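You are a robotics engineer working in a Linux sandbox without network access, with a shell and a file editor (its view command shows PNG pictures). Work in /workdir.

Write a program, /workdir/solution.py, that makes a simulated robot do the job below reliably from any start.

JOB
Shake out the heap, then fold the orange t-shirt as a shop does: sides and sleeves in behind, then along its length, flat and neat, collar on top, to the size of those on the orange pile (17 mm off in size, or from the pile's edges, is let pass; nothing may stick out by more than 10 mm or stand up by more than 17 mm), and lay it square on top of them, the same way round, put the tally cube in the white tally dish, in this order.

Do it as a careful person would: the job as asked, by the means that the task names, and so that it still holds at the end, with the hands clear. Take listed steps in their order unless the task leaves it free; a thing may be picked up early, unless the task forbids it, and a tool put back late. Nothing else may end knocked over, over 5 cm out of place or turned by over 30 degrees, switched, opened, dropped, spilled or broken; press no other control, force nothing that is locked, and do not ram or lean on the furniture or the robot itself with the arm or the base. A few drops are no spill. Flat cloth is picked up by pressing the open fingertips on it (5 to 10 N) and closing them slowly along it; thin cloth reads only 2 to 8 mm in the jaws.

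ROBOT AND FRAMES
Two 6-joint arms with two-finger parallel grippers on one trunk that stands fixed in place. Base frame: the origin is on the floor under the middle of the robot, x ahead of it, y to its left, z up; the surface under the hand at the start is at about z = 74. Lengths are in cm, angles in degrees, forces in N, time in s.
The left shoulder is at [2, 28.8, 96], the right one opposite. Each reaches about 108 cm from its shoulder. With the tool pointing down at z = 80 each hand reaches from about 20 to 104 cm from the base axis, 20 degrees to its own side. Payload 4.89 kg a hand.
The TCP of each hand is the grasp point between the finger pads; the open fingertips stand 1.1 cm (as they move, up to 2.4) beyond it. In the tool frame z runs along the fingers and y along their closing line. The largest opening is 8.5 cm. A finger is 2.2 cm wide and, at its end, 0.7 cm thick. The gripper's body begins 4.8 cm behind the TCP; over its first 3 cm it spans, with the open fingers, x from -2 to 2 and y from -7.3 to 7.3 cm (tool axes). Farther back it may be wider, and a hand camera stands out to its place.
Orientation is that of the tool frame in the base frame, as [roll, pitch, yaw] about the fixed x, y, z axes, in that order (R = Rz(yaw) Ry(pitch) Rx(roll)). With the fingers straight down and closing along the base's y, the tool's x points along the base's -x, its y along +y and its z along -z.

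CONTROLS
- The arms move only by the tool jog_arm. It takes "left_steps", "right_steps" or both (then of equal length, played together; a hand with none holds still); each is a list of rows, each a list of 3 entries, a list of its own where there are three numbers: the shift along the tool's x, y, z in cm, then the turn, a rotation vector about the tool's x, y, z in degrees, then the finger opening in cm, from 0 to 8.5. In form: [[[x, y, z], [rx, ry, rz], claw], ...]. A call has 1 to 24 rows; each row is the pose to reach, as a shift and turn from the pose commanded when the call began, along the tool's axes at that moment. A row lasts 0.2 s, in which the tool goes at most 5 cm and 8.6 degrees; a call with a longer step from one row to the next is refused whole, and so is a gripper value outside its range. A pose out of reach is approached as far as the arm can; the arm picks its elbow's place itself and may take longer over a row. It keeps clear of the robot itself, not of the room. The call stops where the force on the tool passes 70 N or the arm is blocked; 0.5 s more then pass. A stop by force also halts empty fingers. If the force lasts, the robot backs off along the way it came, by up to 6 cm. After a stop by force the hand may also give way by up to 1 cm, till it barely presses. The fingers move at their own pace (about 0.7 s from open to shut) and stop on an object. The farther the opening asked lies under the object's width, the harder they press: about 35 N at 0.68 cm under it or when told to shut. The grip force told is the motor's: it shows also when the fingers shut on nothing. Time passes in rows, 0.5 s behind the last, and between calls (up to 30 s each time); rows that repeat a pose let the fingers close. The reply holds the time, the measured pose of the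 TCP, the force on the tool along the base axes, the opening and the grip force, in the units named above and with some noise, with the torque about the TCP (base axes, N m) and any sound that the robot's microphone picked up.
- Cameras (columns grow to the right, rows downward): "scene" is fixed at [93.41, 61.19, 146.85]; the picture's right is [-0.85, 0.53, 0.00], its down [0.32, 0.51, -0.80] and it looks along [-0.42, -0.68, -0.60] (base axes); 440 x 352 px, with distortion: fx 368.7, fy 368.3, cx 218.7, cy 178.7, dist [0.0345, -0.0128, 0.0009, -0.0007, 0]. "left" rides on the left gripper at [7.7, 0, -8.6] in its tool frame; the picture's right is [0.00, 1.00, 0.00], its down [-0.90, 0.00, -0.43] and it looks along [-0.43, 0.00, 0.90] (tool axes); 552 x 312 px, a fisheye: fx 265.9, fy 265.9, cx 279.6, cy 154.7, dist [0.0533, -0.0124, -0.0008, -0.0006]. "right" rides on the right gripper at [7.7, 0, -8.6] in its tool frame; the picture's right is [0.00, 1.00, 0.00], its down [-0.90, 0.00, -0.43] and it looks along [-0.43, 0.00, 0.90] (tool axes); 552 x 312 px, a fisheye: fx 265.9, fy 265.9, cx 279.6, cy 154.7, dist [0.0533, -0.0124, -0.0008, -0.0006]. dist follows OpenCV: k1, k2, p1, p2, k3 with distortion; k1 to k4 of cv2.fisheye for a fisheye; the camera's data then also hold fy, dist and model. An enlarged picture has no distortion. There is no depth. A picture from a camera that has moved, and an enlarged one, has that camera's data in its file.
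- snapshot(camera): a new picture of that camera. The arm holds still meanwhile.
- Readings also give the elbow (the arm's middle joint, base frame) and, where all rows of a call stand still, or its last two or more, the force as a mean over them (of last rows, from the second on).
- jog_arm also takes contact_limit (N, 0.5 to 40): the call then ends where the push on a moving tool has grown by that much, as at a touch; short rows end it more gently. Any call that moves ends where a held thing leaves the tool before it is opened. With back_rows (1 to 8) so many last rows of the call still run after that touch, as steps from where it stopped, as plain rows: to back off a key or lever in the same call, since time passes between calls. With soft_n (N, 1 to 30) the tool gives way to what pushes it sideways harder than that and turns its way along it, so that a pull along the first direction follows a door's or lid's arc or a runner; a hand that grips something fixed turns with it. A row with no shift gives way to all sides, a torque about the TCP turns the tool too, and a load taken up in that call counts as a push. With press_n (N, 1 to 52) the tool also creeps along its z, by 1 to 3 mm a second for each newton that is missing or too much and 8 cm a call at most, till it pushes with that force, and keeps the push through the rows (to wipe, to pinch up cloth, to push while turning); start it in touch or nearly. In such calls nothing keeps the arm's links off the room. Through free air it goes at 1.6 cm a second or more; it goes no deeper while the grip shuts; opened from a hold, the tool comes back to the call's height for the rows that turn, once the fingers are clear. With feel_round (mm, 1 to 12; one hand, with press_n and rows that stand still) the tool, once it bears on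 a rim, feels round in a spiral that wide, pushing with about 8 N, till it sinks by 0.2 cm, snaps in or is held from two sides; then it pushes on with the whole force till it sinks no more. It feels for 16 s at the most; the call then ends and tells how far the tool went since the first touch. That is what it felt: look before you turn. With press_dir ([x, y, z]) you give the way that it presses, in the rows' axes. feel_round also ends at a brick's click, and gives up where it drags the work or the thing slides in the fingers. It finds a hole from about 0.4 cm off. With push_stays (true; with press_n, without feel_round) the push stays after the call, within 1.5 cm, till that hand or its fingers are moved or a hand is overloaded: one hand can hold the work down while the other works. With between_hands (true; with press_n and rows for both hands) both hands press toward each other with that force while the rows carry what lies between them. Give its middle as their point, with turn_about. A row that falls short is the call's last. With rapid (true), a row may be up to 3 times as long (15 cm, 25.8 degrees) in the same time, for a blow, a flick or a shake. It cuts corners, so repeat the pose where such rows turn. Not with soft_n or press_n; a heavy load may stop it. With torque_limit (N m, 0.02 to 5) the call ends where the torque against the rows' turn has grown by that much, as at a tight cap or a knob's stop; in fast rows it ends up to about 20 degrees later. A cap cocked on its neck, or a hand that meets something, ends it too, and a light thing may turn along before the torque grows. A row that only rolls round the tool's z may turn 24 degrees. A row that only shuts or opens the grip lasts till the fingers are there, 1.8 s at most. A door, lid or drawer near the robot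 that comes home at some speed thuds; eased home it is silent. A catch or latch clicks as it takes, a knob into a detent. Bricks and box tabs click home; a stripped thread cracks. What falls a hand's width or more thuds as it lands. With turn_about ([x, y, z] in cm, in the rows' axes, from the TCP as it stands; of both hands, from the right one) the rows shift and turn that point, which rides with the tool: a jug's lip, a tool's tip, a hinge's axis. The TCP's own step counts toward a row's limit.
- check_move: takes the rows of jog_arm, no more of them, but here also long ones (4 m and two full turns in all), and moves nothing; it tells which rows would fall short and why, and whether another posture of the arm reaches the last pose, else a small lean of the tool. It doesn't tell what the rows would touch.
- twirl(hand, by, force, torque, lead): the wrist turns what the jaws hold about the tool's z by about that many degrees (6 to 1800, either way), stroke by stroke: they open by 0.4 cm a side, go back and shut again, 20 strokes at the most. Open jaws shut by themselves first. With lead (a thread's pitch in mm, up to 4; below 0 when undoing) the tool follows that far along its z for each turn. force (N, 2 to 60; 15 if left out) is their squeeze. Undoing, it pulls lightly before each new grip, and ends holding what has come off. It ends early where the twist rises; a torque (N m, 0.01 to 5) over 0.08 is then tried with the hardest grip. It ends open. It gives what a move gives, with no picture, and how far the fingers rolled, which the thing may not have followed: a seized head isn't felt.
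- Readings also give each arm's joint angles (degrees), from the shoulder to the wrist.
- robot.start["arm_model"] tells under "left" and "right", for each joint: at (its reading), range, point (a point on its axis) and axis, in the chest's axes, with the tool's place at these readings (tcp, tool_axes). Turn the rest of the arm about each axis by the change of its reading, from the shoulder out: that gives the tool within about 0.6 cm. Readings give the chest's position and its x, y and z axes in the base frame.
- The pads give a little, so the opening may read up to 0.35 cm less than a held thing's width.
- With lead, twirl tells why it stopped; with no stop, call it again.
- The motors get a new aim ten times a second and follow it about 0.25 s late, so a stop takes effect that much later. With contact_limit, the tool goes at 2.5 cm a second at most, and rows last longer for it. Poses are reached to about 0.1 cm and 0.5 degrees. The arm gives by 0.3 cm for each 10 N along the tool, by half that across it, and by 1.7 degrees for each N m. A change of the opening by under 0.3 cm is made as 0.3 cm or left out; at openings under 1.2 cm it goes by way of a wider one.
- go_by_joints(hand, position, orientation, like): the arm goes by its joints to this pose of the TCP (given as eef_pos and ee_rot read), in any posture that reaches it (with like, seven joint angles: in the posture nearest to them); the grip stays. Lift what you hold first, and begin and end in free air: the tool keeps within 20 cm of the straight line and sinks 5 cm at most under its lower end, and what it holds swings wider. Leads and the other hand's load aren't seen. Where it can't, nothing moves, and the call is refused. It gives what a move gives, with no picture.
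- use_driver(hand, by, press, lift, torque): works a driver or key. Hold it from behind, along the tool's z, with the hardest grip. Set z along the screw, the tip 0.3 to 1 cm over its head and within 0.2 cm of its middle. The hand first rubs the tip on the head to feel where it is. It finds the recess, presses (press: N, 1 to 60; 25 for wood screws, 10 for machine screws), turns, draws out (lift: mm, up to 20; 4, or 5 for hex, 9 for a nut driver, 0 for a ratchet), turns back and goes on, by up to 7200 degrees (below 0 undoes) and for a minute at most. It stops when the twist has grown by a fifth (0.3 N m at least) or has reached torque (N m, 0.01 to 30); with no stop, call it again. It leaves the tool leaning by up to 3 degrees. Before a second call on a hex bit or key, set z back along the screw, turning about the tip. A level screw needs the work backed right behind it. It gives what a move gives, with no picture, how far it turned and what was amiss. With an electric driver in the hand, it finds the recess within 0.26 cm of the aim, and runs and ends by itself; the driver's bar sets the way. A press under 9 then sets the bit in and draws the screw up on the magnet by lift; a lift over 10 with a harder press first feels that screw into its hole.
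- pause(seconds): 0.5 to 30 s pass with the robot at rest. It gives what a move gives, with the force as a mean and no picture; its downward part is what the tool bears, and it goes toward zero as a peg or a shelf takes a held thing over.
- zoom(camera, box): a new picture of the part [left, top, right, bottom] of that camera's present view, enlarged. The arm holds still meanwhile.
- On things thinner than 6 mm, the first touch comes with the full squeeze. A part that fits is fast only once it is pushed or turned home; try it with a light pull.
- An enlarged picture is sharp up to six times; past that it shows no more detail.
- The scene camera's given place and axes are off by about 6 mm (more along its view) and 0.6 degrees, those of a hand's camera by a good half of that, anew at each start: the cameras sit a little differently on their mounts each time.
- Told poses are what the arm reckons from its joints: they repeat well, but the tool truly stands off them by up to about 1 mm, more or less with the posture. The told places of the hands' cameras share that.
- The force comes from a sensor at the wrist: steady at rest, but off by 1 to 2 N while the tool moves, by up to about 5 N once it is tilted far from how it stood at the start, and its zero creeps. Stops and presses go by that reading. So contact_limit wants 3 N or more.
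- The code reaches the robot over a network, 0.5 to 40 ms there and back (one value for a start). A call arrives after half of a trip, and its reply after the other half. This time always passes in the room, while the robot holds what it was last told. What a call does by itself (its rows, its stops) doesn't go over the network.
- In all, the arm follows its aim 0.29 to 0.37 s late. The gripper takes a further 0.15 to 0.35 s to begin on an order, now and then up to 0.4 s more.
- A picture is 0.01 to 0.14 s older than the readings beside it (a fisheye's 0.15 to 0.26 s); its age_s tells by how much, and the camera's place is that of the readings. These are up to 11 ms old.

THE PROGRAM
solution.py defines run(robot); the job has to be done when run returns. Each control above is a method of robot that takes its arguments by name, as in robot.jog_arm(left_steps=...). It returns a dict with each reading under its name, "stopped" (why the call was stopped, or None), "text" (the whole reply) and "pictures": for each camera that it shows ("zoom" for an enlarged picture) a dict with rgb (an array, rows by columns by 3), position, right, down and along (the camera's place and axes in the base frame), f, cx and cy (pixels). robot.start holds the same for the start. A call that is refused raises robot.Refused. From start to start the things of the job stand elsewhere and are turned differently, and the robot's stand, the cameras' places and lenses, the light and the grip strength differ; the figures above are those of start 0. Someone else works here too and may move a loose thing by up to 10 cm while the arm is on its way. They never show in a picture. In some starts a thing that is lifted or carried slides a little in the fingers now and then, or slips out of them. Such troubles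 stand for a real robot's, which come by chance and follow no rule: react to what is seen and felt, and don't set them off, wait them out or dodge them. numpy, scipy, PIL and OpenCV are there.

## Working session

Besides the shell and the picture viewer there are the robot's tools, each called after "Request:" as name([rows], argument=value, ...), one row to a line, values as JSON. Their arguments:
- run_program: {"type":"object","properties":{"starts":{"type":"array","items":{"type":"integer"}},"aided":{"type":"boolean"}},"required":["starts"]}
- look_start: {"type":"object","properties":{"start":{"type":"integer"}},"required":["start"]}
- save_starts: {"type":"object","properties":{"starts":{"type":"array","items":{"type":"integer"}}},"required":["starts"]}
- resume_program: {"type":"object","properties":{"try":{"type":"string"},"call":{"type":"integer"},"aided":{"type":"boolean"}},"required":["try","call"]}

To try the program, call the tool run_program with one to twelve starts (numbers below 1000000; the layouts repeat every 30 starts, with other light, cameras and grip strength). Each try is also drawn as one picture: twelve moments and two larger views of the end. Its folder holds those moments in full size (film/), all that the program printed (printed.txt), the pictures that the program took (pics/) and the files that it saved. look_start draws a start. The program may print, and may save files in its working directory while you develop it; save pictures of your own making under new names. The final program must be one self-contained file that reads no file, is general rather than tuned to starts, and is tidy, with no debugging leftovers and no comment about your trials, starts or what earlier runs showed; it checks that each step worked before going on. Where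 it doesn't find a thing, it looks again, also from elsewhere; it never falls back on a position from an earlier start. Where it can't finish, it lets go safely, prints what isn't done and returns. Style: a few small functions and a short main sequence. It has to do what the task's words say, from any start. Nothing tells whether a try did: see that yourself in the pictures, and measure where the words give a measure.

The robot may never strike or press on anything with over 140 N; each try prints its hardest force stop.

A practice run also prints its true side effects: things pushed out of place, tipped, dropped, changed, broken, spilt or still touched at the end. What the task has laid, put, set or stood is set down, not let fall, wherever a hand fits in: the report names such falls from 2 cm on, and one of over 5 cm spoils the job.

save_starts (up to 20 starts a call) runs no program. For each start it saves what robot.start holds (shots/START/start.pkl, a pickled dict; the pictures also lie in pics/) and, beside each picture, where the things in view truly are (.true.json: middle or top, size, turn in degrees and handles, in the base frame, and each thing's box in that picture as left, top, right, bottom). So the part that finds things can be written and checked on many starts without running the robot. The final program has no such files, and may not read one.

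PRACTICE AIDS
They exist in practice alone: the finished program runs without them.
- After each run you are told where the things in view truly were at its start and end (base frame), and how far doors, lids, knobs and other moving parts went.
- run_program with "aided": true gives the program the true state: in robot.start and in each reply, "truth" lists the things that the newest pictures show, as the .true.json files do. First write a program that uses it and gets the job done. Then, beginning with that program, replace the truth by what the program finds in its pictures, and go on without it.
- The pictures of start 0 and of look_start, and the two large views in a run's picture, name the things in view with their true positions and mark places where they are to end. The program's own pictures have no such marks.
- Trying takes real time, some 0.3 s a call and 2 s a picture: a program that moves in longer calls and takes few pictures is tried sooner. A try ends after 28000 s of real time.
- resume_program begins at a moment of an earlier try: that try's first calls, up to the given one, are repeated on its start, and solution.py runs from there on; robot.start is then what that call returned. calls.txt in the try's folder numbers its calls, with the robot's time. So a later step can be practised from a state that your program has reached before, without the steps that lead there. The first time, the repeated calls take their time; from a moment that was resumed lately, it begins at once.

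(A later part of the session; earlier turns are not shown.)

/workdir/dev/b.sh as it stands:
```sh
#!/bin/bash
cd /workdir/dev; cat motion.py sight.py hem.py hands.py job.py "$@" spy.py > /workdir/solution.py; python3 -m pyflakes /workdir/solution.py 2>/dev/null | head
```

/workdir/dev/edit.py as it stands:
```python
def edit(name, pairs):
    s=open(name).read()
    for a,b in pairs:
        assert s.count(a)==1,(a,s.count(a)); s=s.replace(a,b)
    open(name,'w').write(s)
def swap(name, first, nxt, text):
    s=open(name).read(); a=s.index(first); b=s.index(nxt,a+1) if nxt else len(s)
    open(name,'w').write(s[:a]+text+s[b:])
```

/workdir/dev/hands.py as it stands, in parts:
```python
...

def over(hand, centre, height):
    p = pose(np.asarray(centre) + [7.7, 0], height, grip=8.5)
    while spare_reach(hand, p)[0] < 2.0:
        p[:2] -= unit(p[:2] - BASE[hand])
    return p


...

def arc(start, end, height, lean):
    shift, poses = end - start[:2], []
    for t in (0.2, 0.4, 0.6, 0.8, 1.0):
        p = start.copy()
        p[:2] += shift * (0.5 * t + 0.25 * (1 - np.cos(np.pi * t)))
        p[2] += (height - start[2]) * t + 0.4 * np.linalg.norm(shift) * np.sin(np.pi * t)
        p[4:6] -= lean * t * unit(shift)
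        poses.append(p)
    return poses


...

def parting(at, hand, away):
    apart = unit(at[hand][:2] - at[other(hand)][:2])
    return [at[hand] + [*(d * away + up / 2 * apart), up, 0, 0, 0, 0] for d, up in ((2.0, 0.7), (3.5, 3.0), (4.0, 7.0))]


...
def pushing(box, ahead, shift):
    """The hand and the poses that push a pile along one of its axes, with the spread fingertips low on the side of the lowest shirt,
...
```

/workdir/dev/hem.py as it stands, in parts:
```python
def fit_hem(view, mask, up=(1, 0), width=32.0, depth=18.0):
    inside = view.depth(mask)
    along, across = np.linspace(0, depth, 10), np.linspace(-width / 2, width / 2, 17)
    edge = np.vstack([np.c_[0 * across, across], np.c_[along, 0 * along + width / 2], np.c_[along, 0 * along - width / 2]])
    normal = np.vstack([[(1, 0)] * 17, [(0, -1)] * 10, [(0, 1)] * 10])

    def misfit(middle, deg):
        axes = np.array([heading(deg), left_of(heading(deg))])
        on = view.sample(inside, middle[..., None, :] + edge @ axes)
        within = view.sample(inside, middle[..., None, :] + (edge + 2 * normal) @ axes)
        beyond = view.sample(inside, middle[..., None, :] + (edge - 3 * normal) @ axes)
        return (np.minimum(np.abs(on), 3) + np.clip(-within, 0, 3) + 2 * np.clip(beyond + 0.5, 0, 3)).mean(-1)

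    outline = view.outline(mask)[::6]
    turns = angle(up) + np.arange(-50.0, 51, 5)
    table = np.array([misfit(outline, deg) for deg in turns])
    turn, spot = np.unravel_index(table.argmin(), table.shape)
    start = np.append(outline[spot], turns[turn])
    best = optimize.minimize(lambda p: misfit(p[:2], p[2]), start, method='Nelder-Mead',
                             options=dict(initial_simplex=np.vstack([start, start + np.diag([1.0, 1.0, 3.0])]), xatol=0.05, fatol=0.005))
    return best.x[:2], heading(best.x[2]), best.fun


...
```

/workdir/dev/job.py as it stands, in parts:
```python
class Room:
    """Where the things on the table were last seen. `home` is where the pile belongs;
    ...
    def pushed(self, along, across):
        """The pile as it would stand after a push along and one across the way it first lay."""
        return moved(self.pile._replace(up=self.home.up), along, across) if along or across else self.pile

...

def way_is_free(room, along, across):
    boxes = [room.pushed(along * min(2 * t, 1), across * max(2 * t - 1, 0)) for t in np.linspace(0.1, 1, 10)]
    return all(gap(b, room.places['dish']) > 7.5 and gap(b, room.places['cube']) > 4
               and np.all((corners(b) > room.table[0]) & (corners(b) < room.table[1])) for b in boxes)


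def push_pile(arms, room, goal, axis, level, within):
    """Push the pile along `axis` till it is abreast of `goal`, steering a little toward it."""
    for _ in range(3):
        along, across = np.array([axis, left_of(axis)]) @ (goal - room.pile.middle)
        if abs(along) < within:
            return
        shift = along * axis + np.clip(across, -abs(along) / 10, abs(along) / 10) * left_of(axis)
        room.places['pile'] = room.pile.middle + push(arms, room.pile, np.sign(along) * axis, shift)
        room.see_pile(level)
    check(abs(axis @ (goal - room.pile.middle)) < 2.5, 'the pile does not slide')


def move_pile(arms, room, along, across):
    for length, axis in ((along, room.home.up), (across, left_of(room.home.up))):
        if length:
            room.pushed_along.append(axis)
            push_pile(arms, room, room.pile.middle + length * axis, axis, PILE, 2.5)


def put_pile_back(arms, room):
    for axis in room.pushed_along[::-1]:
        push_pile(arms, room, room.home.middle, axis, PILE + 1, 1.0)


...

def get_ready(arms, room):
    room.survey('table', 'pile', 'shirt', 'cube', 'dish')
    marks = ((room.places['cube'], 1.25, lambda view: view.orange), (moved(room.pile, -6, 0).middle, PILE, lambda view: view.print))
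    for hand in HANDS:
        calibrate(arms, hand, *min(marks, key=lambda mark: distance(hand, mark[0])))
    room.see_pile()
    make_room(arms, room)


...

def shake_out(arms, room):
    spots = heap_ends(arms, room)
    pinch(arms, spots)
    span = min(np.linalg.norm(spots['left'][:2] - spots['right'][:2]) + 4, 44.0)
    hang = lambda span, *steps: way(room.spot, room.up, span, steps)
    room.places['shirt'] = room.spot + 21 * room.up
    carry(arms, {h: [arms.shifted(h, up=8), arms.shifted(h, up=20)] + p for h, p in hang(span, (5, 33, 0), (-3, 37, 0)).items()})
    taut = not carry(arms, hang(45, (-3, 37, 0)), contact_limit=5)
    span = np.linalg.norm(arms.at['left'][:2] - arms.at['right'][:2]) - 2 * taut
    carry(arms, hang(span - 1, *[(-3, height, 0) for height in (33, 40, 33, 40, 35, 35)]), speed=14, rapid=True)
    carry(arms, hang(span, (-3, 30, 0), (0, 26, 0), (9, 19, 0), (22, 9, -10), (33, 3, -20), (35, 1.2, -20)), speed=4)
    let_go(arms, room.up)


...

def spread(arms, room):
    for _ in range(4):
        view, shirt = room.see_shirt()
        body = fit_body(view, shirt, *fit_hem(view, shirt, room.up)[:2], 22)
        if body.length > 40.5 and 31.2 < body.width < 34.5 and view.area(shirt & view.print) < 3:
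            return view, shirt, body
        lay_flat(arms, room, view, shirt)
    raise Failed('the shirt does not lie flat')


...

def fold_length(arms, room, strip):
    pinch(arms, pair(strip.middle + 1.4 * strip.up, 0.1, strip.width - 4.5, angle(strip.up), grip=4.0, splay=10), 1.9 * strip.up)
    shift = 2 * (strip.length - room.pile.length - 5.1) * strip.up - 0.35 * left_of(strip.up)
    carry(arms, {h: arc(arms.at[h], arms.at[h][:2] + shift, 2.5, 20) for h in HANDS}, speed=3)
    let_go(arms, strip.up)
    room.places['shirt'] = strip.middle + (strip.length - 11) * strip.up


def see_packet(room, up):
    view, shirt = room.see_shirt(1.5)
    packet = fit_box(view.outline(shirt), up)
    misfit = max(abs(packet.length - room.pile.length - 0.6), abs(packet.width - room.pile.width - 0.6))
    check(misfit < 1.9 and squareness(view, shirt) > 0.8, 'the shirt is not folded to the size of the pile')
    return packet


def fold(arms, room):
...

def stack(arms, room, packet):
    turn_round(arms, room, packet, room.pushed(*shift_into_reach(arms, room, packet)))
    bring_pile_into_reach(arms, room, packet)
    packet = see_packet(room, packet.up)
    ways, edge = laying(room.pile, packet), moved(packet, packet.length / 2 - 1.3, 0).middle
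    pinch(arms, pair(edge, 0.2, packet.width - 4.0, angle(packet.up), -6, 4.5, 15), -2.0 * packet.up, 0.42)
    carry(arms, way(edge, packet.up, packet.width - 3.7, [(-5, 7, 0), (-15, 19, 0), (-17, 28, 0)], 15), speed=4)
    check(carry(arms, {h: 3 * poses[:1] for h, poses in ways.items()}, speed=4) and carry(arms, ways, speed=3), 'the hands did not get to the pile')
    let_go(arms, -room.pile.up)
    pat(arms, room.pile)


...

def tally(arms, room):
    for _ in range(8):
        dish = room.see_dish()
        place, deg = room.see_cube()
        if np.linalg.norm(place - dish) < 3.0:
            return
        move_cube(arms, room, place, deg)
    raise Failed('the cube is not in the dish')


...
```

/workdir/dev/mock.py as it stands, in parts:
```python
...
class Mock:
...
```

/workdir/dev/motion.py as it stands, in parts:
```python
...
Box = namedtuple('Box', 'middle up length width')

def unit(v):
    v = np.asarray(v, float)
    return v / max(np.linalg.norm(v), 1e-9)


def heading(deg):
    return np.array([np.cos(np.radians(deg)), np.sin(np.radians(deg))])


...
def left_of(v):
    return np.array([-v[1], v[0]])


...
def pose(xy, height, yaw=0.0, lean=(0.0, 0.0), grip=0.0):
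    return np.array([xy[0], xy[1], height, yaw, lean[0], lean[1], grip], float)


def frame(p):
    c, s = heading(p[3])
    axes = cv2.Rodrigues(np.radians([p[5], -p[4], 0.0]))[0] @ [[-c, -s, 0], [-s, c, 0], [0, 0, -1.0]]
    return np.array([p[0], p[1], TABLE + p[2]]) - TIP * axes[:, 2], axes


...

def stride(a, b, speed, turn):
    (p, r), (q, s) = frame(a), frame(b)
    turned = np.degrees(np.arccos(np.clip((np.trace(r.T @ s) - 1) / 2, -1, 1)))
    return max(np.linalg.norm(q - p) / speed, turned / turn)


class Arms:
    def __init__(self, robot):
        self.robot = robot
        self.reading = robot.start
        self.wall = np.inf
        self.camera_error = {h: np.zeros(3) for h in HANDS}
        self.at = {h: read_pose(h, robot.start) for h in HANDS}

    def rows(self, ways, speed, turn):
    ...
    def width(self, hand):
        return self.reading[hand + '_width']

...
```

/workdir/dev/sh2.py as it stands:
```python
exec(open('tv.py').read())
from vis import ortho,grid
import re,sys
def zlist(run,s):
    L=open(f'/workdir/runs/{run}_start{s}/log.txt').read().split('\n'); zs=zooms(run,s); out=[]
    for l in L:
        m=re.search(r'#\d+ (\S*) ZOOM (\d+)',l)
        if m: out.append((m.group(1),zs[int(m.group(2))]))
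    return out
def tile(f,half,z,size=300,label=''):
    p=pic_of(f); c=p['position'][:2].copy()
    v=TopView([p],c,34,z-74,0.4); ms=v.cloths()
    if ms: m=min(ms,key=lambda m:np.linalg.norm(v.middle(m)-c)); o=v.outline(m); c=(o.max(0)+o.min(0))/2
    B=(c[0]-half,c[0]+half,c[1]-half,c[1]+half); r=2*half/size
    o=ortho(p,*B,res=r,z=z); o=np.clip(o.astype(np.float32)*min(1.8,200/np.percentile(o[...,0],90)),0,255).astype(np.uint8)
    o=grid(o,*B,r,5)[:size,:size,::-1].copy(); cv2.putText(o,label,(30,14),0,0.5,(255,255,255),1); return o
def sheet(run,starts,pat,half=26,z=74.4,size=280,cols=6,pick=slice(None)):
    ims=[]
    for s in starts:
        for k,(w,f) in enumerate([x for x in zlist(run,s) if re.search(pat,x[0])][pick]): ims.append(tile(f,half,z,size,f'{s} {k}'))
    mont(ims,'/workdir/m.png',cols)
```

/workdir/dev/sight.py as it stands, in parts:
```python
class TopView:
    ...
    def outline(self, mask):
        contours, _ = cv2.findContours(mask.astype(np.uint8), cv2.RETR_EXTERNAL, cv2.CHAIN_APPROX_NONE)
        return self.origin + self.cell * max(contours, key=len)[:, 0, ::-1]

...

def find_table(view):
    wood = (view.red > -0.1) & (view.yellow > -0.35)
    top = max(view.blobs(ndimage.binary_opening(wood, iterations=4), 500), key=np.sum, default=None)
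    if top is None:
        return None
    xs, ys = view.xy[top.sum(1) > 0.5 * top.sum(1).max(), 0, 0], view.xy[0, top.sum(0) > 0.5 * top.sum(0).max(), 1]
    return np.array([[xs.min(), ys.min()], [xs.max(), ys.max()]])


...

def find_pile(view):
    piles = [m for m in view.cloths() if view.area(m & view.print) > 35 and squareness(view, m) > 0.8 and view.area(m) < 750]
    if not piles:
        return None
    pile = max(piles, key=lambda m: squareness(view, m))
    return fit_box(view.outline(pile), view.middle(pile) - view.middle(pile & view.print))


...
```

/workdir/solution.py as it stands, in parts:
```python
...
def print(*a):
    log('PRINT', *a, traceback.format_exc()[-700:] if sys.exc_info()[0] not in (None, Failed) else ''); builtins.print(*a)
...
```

```bash
cd /workdir/dev; cat > /tmp/e.py <<'E'
from edit import *
def doc(f, pairs):
    edit(f, [(h + '\n', h + '\n' + ' ' * (len(h) - len(h.lstrip()) + 4) + '"""' + d + '"""\n') for h, d in pairs])
def head(f, text):
    s = open(f).read(); open(f, 'w').write(text + s)
edit('job.py', [
("""        shift = along * axis + np.clip(across, -abs(along) / 10, abs(along) / 10) * left_of(axis)
""", """        steer = min(abs(along) / 10, 2.0)
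        shift = along * axis + np.clip(across, -steer, steer) * left_of(axis)
"""),
])
head('motion.py', '''"""Shake out a heaped t-shirt, fold it as a shop does, lay it on the pile and put the tally cube in its dish.

A pose is [x, y, height of the fingertips over the table, yaw, lean toward x, lean toward y, finger opening].
`up` is a shirt's direction from hem to collar. Lengths are in cm, angles in degrees.
"""
''')
edit('motion.py', [("def unit(v):", "# ---------------------------------------------------------------- Moving the arms\n\ndef unit(v):")])
head('sight.py', '# ---------------------------------------------------------------- Finding things in pictures\n\n')
head('hands.py', '# ---------------------------------------------------------------- What the hands can do\n\n')
head('job.py', '# ---------------------------------------------------------------- The job\n\n')
doc('motion.py', [('def frame(p):', 'Place of the TCP and axes of the tool for a pose.'),
 ('def stride(a, b, speed, turn):', 'The step from one pose to another, as a share of what a row may take.'),
 ('class Arms:', 'Turns ways of poses into rows for the robot. `at` is where each hand was last sent.')])
doc('sight.py', [('def find_table(view):', 'The near right and the far left corner of the table top.'),
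 ('def find_pile(view):', 'The pile is the squarest cloth with a print on it; the print lies away from the collar.')])
doc('hem.py', [('def fit_hem(view, mask, up=(1, 0), width=32.0, depth=18.0):', 'Middle of the hem, direction and misfit of the U of hem and sides that best fits the outline.')])
doc('hands.py', [('def over(hand, centre, height):', 'The pose from which the camera of a hand looks down on a place.'),
 ('def arc(start, end, height, lean):', 'The way of a hand that folds cloth over from `start` to `end`.'),
 ('def parting(at, hand, away):', 'The way on which open fingers leave the cloth without dragging it.')])
doc('job.py', [('def way_is_free(room, along, across):', 'Whether the pile would stay on the table, and clear of dish and cube, while it is pushed.'),
 ('def get_ready(arms, room):', 'Find the things, measure the cameras and choose where to fold.'),
 ('def shake_out(arms, room):', 'Lift the heap by its ends, draw it taut, shake it and lay it down on its front.'),
 ('def spread(arms, room):', 'See to it that the shirt lies on its front at its full length and width.'),
 ('def fold_length(arms, room, strip):', 'Carry the hem over toward the collar, so far that the length of the pile is left.'),
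 ('def see_packet(room, up):', 'Measure the folded shirt and check it against the pile.'),
 ('def stack(arms, room, packet):', 'Lift the folded shirt by its fold and lay it, front up, on the pile.'),
 ('def tally(arms, room):', 'Move the cube till it is seen in the dish.')])
E
PYTHONPATH=. python3 /tmp/e.py; ./b.sh; cat b.sh; python3 -c "
import ast;ast.parse(open('/workdir/solution.py').read())"; awk 'length>150{print FILENAME": "length}' motion.py sight.py hem.py hands.py job.py; cat > pt3.py <<'E'
import runpy, numpy as np, json
from mock import *
g=runpy.run_path('/workdir/solution.py'); globals().update({k:v for k,v in g.items() if not k.startswith('__')})
m=Mock(26,[]); arms=Arms(m); room=Room(arms)
room.home=room.pile=Box(np.array([34.4,-77.4]),heading(4),21.5,17.5); room.places['pile']=room.pile.middle
def see_pile(level): room.pile=room.pile._replace(middle=room.places['pile']+[0.7,0]); print(room.pile.middle)
room.see_pile=see_pile
move_pile(arms,room,10,42); put_pile_back(arms,room); print(pushing(room.pile,left_of(room.home.up),30*left_of(room.home.up))[2])
E
python3 pt3.py
```

```text
#!/bin/bash
cd /workdir/dev; cat motion.py sight.py hem.py hands.py job.py "$@" spy.py > /workdir/solution.py; python3 -m pyflakes /workdir/solution.py 2>/dev/null | head
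hands.py: 152
hands.py: 157
[ 45.0756405  -76.70243526]
[ 42.84586861 -34.80474515]
[ 44.47370005 -76.74452704]
[ 35.1 -77.4]
0
```

Request:
run_program(starts=[1286,1273,1268,1266,1278,1260,1280,1261,1262,1264,1282,1287], aided=true)

```text
start 1286: the program ran to its end; ended at 376 s after 189 calls; force stops 0; side effects: none; picture: runs/033_start1286/film.png
truly, at the start (base frame, cm): orange t-shirt middle [40.2, -28.3, 77.2], its own corners (two of the hem, then the upper outer ends) [[47.3, -24.7, 74.1], [41.0, -28.3, 74.1], [31.8, -21.1, 74.1], [48.3, -33.2, 74.1]], the middle of its top edge [31.6, -29.5, 74.5], 20% lying open; tally cube middle [33.9, 0.2, 75.2], turned 61.0 degrees; white tally dish top [63.7, -93.3, 74.3], turned -14.0 degrees; folded orange t-shirt middle [34.5, -77.4, 77.1], turned -86.0 degrees; folded orange t-shirt middle [35.7, -76.7, 75.0], turned -88.0 degrees
truly, at the end (base frame, cm): orange t-shirt middle [33.1, -78.3, 79.4], its own corners (two of the hem, then the upper outer ends) [[42.4, -72.8, 78.6], [39.8, -82.1, 79.3], [37.6, -85.0, 79.7], [35.2, -76.4, 78.7]], the middle of its top edge [45.2, -78.7, 78.3], 29% lying open; tally cube middle [63.3, -93.4, 75.9], turned 68.0 degrees; white tally dish top [63.7, -93.3, 74.3], turned -14.0 degrees; white tally dish middle [63.7, -93.3, 75.7], turned -14.0 degrees

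start 1273: the program ran to its end; ended at 380 s after 172 calls; force stops 0; side effects: none; picture: runs/033_start1273/film.png
truly, at the start (base frame, cm): orange t-shirt middle [70.1, 59.1, 77.2], its own corners (two of the hem, then the upper outer ends) [[77.9, 57.6, 74.1], [70.7, 58.5, 74.1], [67.7, 69.8, 74.1], [73.6, 50.3, 74.1]], the middle of its top edge [62.5, 63.2, 74.5], 21% lying open; tally cube middle [64.1, 88.2, 75.2], turned 99.0 degrees; white tally dish top [84.1, -9.0, 74.3], turned 17.0 degrees; folded orange t-shirt middle [71.6, 12.3, 77.1], turned -90.0 degrees; folded orange t-shirt middle [72.6, 12.6, 75.0], turned -93.0 degrees; white tally dish middle [84.1, -9.0, 75.7], turned 17.0 degrees
truly, at the end (base frame, cm): orange t-shirt middle [70.3, 10.5, 79.7], its own corners (two of the hem, then the upper outer ends) [[78.7, 9.7, 80.2], [78.7, 4.7, 78.6], [73.8, 4.9, 80.5], [72.8, 12.8, 81.2]], the middle of its top edge [81.1, 8.0, 79.6], 24% lying open; tally cube middle [84.3, -9.0, 75.9], turned 99.0 degrees; white tally dish top [84.1, -9.0, 74.3], turned 17.0 degrees; white tally dish middle [84.1, -9.0, 75.7], turned 17.0 degrees; folded orange t-shirt middle [72.0, 11.0, 77.1], turned -95.0 degrees; folded orange t-shirt middle [72.7, 10.8, 75.0], turned -96.0 degrees

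start 1268: the program ran to its end; ended at 344 s after 157 calls; force stops 0; side effects: none; picture: runs/033_start1268/film.png
truly, at the start (base frame, cm): orange t-shirt middle [67.3, 43.8, 77.2], its own corners (two of the hem, then the upper outer ends) [[75.1, 45.5, 74.1], [68.1, 43.6, 74.1], [61.0, 52.9, 74.1], [73.9, 37.1, 74.1]], the middle of its top edge [58.7, 44.8, 74.5], 21% lying open; tally cube middle [53.9, 70.8, 75.2], turned 94.0 degrees; white tally dish top [80.0, -14.7, 74.3], turned -29.0 degrees; folded orange t-shirt middle [56.6, 1.0, 77.1], turned -97.0 degrees; folded orange t-shirt middle [57.6, 0.6, 75.0], turned -99.0 degrees
truly, at the end (base frame, cm): orange t-shirt middle [55.0, 1.1, 79.5], its own corners (two of the hem, then the upper outer ends) [[62.4, 6.3, 78.3], [62.9, -3.9, 78.8], [57.6, -5.2, 79.3], [57.4, 5.2, 80.1]], the middle of its top edge [67.3, -1.0, 78.3], 29% lying open; tally cube middle [79.8, -14.9, 75.9], turned 90.0 degrees; white tally dish top [80.0, -14.7, 74.3], turned -29.0 degrees; white tally dish middle [80.0, -14.7, 75.7], turned -29.0 degrees; folded orange t-shirt middle [56.2, 1.4, 77.1], turned -93.0 degrees; folded orange t-shirt middle [57.1, 1.1, 75.0], turned -95.0 degrees

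start 1266: the program ran to its end; ended at 326 s after 151 calls; force stops 0; side effects: none; picture: runs/033_start1266/film.png
truly, at the start (base frame, cm): orange t-shirt middle [44.2, 8.8, 77.2], its own corners (two of the hem, then the upper outer ends) [[52.1, 9.0, 74.1], [44.8, 8.4, 74.1], [39.6, 18.8, 74.1], [49.4, 0.9, 74.1]], the middle of its top edge [35.9, 11.3, 74.5], 20% lying open; tally cube middle [34.6, 43.8, 75.2], turned 89.0 degrees; white tally dish top [59.1, -50.0, 74.3], turned -1.0 degrees; folded orange t-shirt middle [41.3, -29.3, 77.1], turned -70.0 degrees; folded orange t-shirt middle [42.2, -28.3, 75.0], turned -73.0 degrees
truly, at the end (base frame, cm): orange t-shirt middle [40.2, -30.1, 79.4], its own corners (two of the hem, then the upper outer ends) [[46.5, -22.1, 78.6], [49.1, -32.5, 79.1], [45.2, -35.9, 79.9], [41.7, -26.7, 79.0]], the middle of its top edge [51.8, -27.3, 78.3], 30% lying open; tally cube middle [58.9, -50.1, 75.9], turned 90.0 degrees; white tally dish top [59.1, -50.0, 74.3], turned -1.0 degrees; white tally dish middle [59.1, -50.0, 75.7], turned -1.0 degrees; folded orange t-shirt middle [40.8, -29.5, 77.1], turned -72.0 degrees; folded orange t-shirt middle [41.7, -28.8, 75.0], turned -73.0 degrees

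start 1278: the program ran to its end; ended at 333 s after 153 calls; force stops 0; side effects: none; picture: runs/033_start1278/film.png
truly, at the start (base frame, cm): orange t-shirt middle [48.6, 14.8, 77.2], its own corners (two of the hem, then the upper outer ends) [[56.5, 14.8, 74.1], [49.2, 14.4, 74.1], [44.1, 24.9, 74.1], [53.7, 6.8, 74.1]], the middle of its top edge [40.3, 17.4, 74.5], 21% lying open; tally cube middle [37.3, 39.6, 75.2], turned 70.0 degrees; white tally dish top [63.3, -47.0, 74.3], turned 32.0 degrees; folded orange t-shirt middle [37.1, -36.2, 77.1], turned -81.0 degrees; folded orange t-shirt middle [38.2, -35.0, 75.0], turned -83.0 degrees; white tally dish middle [63.3, -47.0, 75.7], turned 32.0 degrees
truly, at the end (base frame, cm): orange t-shirt middle [34.2, -36.6, 79.6], its own corners (two of the hem, then the upper outer ends) [[41.9, -29.7, 79.1], [41.1, -40.3, 78.9], [40.1, -42.6, 79.1], [33.9, -33.9, 79.5]], the middle of its top edge [46.3, -34.2, 78.3], 29% lying open; tally cube middle [63.1, -47.2, 75.9], turned 70.0 degrees; white tally dish top [63.4, -47.0, 74.3], turned 32.0 degrees; white tally dish middle [63.4, -47.0, 75.7], turned 32.0 degrees; folded orange t-shirt middle [36.1, -36.0, 77.1], turned -82.0 degrees; folded orange t-shirt middle [37.3, -35.4, 75.0], turned -84.0 degrees

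start 1260: the program ran to its end; ended at 348 s after 153 calls; force stops 0; side effects: none; picture: runs/033_start1260/film.png
truly, at the start (base frame, cm): orange t-shirt middle [58.0, -6.3, 77.2], its own corners (two of the hem, then the upper outer ends) [[65.9, -5.5, 74.1], [58.7, -6.7, 74.1], [52.6, 3.3, 74.1], [63.9, -13.8, 74.1]], the middle of its top edge [49.6, -4.5, 74.5], 21% lying open; tally cube middle [59.5, 24.7, 75.2], turned 75.0 degrees; white tally dish top [77.8, -71.4, 74.3], turned -6.0 degrees; folded orange t-shirt middle [64.3, -48.4, 77.1], turned -110.0 degrees; folded orange t-shirt middle [65.3, -48.1, 75.0], turned -112.0 degrees
truly, at the end (base frame, cm): orange t-shirt middle [62.4, -47.4, 79.6], its own corners (two of the hem, then the upper outer ends) [[73.3, -46.0, 79.0], [65.5, -52.7, 78.7], [63.6, -54.4, 79.1], [62.9, -45.7, 79.5]], the middle of its top edge [74.3, -51.1, 78.3], 29% lying open; tally cube middle [77.4, -71.9, 75.9], turned 80.0 degrees; white tally dish top [77.8, -71.4, 74.3], turned -6.0 degrees; white tally dish middle [77.8, -71.4, 75.7], turned -6.0 degrees; folded orange t-shirt middle [64.0, -48.2, 77.1], turned -111.0 degrees; folded orange t-shirt middle [64.7, -48.2, 75.0], turned -113.0 degrees

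start 1280: the program ran to its end; ended at 341 s after 158 calls; force stops 0; side effects: none; picture: runs/033_start1280/film.png
truly, at the start (base frame, cm): orange t-shirt middle [83.4, 9.4, 77.2], its own corners (two of the hem, then the upper outer ends) [[91.3, 8.5, 74.1], [84.0, 8.9, 74.1], [80.2, 19.9, 74.1], [87.6, 0.9, 74.1]], the middle of its top edge [75.6, 13.0, 74.5], 20% lying open; tally cube middle [69.7, 37.2, 75.2], turned 76.0 degrees; white tally dish top [95.2, -49.9, 74.3], turned 12.0 degrees; folded orange t-shirt middle [71.1, -42.0, 77.1], turned -106.0 degrees; folded orange t-shirt middle [72.0, -41.9, 75.0], turned -109.0 degrees
truly, at the end (base frame, cm): orange t-shirt middle [69.3, -41.8, 79.4], its own corners (two of the hem, then the upper outer ends) [[79.4, -41.9, 79.2], [74.4, -49.8, 78.6], [69.4, -48.2, 79.6], [71.4, -40.4, 79.2]], the middle of its top edge [81.0, -44.0, 78.3], 29% lying open; tally cube middle [95.4, -50.1, 75.9], turned 76.0 degrees; white tally dish top [95.2, -49.9, 74.3], turned 12.0 degrees; white tally dish middle [95.2, -49.9, 75.7], turned 12.0 degrees; folded orange t-shirt middle [70.8, -42.0, 77.1], turned -107.0 degrees; folded orange t-shirt middle [71.5, -42.3, 75.0], turned -109.0 degrees

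start 1261: the program ran to its end; ended at 344 s after 160 calls; force stops 0; side effects: none; picture: runs/033_start1261/film.png
truly, at the start (base frame, cm): orange t-shirt middle [85.4, 5.0, 77.2], its own corners (two of the hem, then the upper outer ends) [[93.1, 3.0, 74.1], [86.0, 4.5, 74.1], [83.8, 16.0, 74.1], [88.3, -4.0, 74.1]], the middle of its top edge [78.2, 9.7, 74.5], 21% lying open; tally cube middle [70.9, 38.3, 75.2], turned 91.0 degrees; white tally dish top [96.4, -49.2, 74.3], turned 29.0 degrees; folded orange t-shirt middle [71.3, -33.9, 77.1], turned -107.0 degrees; folded orange t-shirt middle [72.3, -33.7, 75.0], turned -109.0 degrees
truly, at the end (base frame, cm): orange t-shirt middle [69.1, -33.2, 79.5], its own corners (two of the hem, then the upper outer ends) [[78.9, -30.7, 79.1], [73.7, -40.5, 78.8], [68.6, -39.4, 80.2], [72.9, -30.5, 79.0]], the middle of its top edge [80.7, -37.2, 78.3], 29% lying open; tally cube middle [96.7, -49.3, 75.9], turned 90.0 degrees; white tally dish top [96.4, -49.2, 74.3], turned 29.0 degrees; white tally dish middle [96.4, -49.2, 75.7], turned 29.0 degrees; folded orange t-shirt middle [70.8, -33.5, 77.1], turned -108.0 degrees; folded orange t-shirt middle [71.5, -33.8, 75.0], turned -110.0 degrees

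start 1262: the program ran to its end; ended at 372 s after 170 calls; force stops 0; side effects: none; picture: runs/033_start1262/film.png
truly, at the start (base frame, cm): orange t-shirt middle [71.8, 3.8, 77.2], its own corners (two of the hem, then the upper outer ends) [[79.7, 2.8, 74.1], [72.4, 3.3, 74.1], [68.8, 14.5, 74.1], [75.8, -4.7, 74.1]], the middle of its top edge [64.0, 7.6, 74.5], 20% lying open; tally cube middle [69.7, 40.2, 75.2], turned 109.0 degrees; white tally dish top [97.2, -49.0, 74.3], turned -6.0 degrees; folded orange t-shirt middle [73.2, -40.1, 77.1], turned -101.0 degrees; folded orange t-shirt middle [74.2, -40.3, 75.0], turned -103.0 degrees
truly, at the end (base frame, cm): orange t-shirt middle [71.5, -39.4, 79.5], its own corners (two of the hem, then the upper outer ends) [[80.6, -37.2, 78.7], [78.3, -45.5, 78.5], [70.7, -44.1, 79.8], [71.8, -38.7, 78.9]], the middle of its top edge [83.2, -41.7, 78.3], 28% lying open; tally cube middle [97.5, -48.9, 75.9], turned 106.0 degrees; white tally dish top [97.2, -49.0, 74.3], turned -6.0 degrees; white tally dish middle [97.2, -49.0, 75.7], turned -6.0 degrees; folded orange t-shirt middle [72.8, -39.8, 77.1], turned -102.0 degrees; folded orange t-shirt middle [73.6, -40.4, 75.0], turned -104.0 degrees

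start 1264: the program ran to its end; ended at 308 s after 141 calls; force stops 0; side effects: none; picture: runs/033_start1264/film.png
truly, at the start (base frame, cm): orange t-shirt middle [63.0, -21.9, 77.2], its own corners (two of the hem, then the upper outer ends) [[70.7, -23.9, 74.1], [63.6, -22.4, 74.1], [61.5, -10.9, 74.1], [65.8, -30.9, 74.1]], the middle of its top edge [55.8, -17.1, 74.5], 21% lying open; tally cube middle [55.5, 13.4, 75.2], turned 95.0 degrees; white tally dish top [78.3, -78.9, 74.3], turned 1.0 degrees; folded orange t-shirt middle [61.9, -59.9, 77.1], turned -95.0 degrees; folded orange t-shirt middle [62.9, -60.1, 75.0], turned -98.0 degrees
truly, at the end (base frame, cm): orange t-shirt middle [59.4, -59.8, 79.5], its own corners (two of the hem, then the upper outer ends) [[68.1, -56.9, 78.7], [66.0, -65.7, 78.7], [61.8, -66.4, 80.4], [63.0, -57.4, 78.8]], the middle of its top edge [71.5, -61.6, 78.3], 28% lying open; tally cube middle [78.6, -79.1, 75.9], turned 90.0 degrees; white tally dish top [78.3, -78.9, 74.3], turned 1.0 degrees; white tally dish middle [78.3, -78.9, 75.7], turned 1.0 degrees; folded orange t-shirt middle [61.5, -59.6, 77.1], turned -96.0 degrees; folded orange t-shirt middle [62.3, -60.4, 75.0], turned -98.0 degrees

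start 1282: the program ran to its end; ended at 330 s after 152 calls; force stops 0; side effects: none; picture: runs/033_start1282/film.png
truly, at the start (base frame, cm): orange t-shirt middle [63.5, -3.5, 77.2], its own corners (two of the hem, then the upper outer ends) [[70.9, -6.2, 74.1], [63.9, -4.2, 74.1], [62.7, 7.5, 74.1], [65.5, -12.8, 74.1]], the middle of its top edge [56.6, 1.8, 74.5], 20% lying open; tally cube middle [57.6, 20.7, 75.2], turned 88.0 degrees; white tally dish top [83.1, -69.9, 74.3], turned -11.0 degrees; folded orange t-shirt middle [58.9, -58.8, 77.1], turned -66.0 degrees; folded orange t-shirt middle [59.6, -58.2, 75.0], turned -68.0 degrees
truly, at the end (base frame, cm): orange t-shirt middle [57.5, -59.6, 79.5], its own corners (two of the hem, then the upper outer ends) [[63.6, -51.2, 78.7], [64.8, -59.8, 78.8], [65.6, -64.1, 79.5], [57.5, -54.8, 79.4]], the middle of its top edge [68.6, -54.6, 78.3], 29% lying open; tally cube middle [83.0, -70.1, 75.9], turned 90.0 degrees; white tally dish top [83.1, -69.9, 74.3], turned -11.0 degrees; white tally dish middle [83.1, -69.9, 75.7], turned -11.0 degrees; folded orange t-shirt middle [58.7, -59.1, 77.1], turned -68.0 degrees; folded orange t-shirt middle [59.4, -58.9, 75.0], turned -69.0 degrees

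start 1287: the program ran to its end; ended at 339 s after 160 calls; force stops 0; side effects: none; picture: runs/033_start1287/film.png
truly, at the start (base frame, cm): orange t-shirt middle [69.2, 5.6, 77.2], its own corners (two of the hem, then the upper outer ends) [[76.8, 7.8, 74.1], [69.9, 5.4, 74.1], [62.3, 14.2, 74.1], [76.2, -0.7, 74.1]], the middle of its top edge [60.6, 6.0, 74.5], 21% lying open; tally cube middle [65.9, 35.4, 75.2], turned 93.0 degrees; white tally dish top [86.8, -62.2, 74.3], turned -20.0 degrees; folded orange t-shirt middle [75.3, -39.7, 77.1], turned -83.0 degrees; folded orange t-shirt middle [76.5, -38.8, 75.0], turned -86.0 degrees
truly, at the end (base frame, cm): orange t-shirt middle [72.8, -39.9, 79.5], its own corners (two of the hem, then the upper outer ends) [[79.2, -35.6, 78.4], [80.9, -43.1, 78.7], [79.4, -45.5, 79.9], [73.6, -37.2, 79.6]], the middle of its top edge [85.0, -38.2, 78.3], 29% lying open; tally cube middle [86.8, -62.4, 75.9], turned 90.0 degrees; white tally dish top [86.8, -62.2, 74.3], turned -20.0 degrees; white tally dish middle [86.8, -62.2, 75.7], turned -20.0 degrees; folded orange t-shirt middle [74.7, -39.6, 77.1], turned -84.0 degrees; folded orange t-shirt middle [75.9, -39.1, 75.0], turned -86.0 degrees
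```

```bash
cd /workdir/dev; S="1286 1273 1268 1266 1278 1260 1280 1261 1262 1264 1282 1287"; python3 fin.py 033 $S; python3 ev.py 033 $S; grep -h "NOTE" ../runs/033_start*/log.txt | cut -c1-300; grep -h "= overhang" ../runs/033_start*/log.txt | awk '{printf "%s ", $NF}'
```

```text
1286 22.0x18.5 21.7x18.1 near [-10.4   8.1 -11.8  -9. ] far [ 9.8  8.4 10.5 -9.9] nk [11.  -2.1] mid [-1.1 -0.8] top 81.5
1273 21.6x17.4 21.2x17.4 near [-10.8   8.9 -10.7  -8.3] far [ 9.3  8.9 10.7 -7.8] nk [10.5  0.1] mid [-1.5  0. ] top 81.5
1268 22.2x17.6 21.9x17.4 near [-10.5   8.9 -10.5  -9. ] far [10.4  8.  10.6 -9.8] nk [11.2 -1.8] mid [-1.2 -0.4] top 81.5
1266 21.9x18.3 21.8x18.2 near [-10.8   7.9 -10.1  -8.9] far [ 9.9  8.7 11.  -9.2] nk [11.1 -1.3] mid [-0.8 -0.4] top 81.3
1278 21.9x18.5 21.7x17.9 near [-10.9   8.9 -11.5  -9.5] far [ 9.3  8.3 10.5 -8.2] nk [10.4  0.4] mid [-2.  -0.3] top 81.5
1260 21.9x18.4 21.5x17.8 near [-10.7   8.7 -10.8  -8.7] far [ 8.6  9.7 11.1 -7.6] nk [10.7  1. ] mid [-1.8  0.2] top 81.6
1280 21.2x18.3 21.3x17.8 near [-10.7   7.8 -11.   -8.4] far [ 8.7  9.9  9.8 -8.7] nk [10.3  1.1] mid [-1.5 -0.2] top 81.3
1261 21.9x17.9 22.0x17.4 near [-11.3   8.  -11.   -8.4] far [ 8.8  9.3 10.3 -9.2] nk [10.6 -0.5] mid [-1.7 -0.2] top 81.5
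1262 21.9x18.2 21.4x17.8 near [-10.8   8.8 -10.5  -8.3] far [ 9.2  9.2 11.3 -7.5] nk [10.6  0.3] mid [-1.4  0.1] top 81.3
1264 22.4x18.0 22.0x17.7 near [-11.    8.7 -11.8  -8.4] far [ 9.2  8.  10.4 -8.6] nk [10.2 -0.9] mid [-2.1 -0.4] top 82.1
1282 22.4x17.8 22.0x17.5 near [-11.    7.5 -10.8  -8.8] far [ 8.8 10.3 11.6 -7.5] nk [10.9  0.5] mid [-1.3 -0. ] top 81.4
1287 21.9x18.6 21.9x18.2 near [-11.5   8.6 -10.5  -8.7] far [ 8.7  9.7 10.5 -8.2] nk [10.4  0.3] mid [-1.9 -0.1] top 81.9
[-10.9   8.4 -10.9  -8.7   9.2   9.   10.7  -8.5  10.6  -0.2  -1.5  -0.2  81.5]
[0.3 0.5 0.5 0.4 0.5 0.7 0.5 0.8 0.3 1.  0.4 0.3 0.2]
1.69 1.53 1.29 1.36 1.02 0.98 1.53 1.36 1.78 1.47 1.77 1.15 1.27 1.02 1.77 1.51 1.81 1.74 1.45 1.2 1.85 1.13 1.57 1.25 
```

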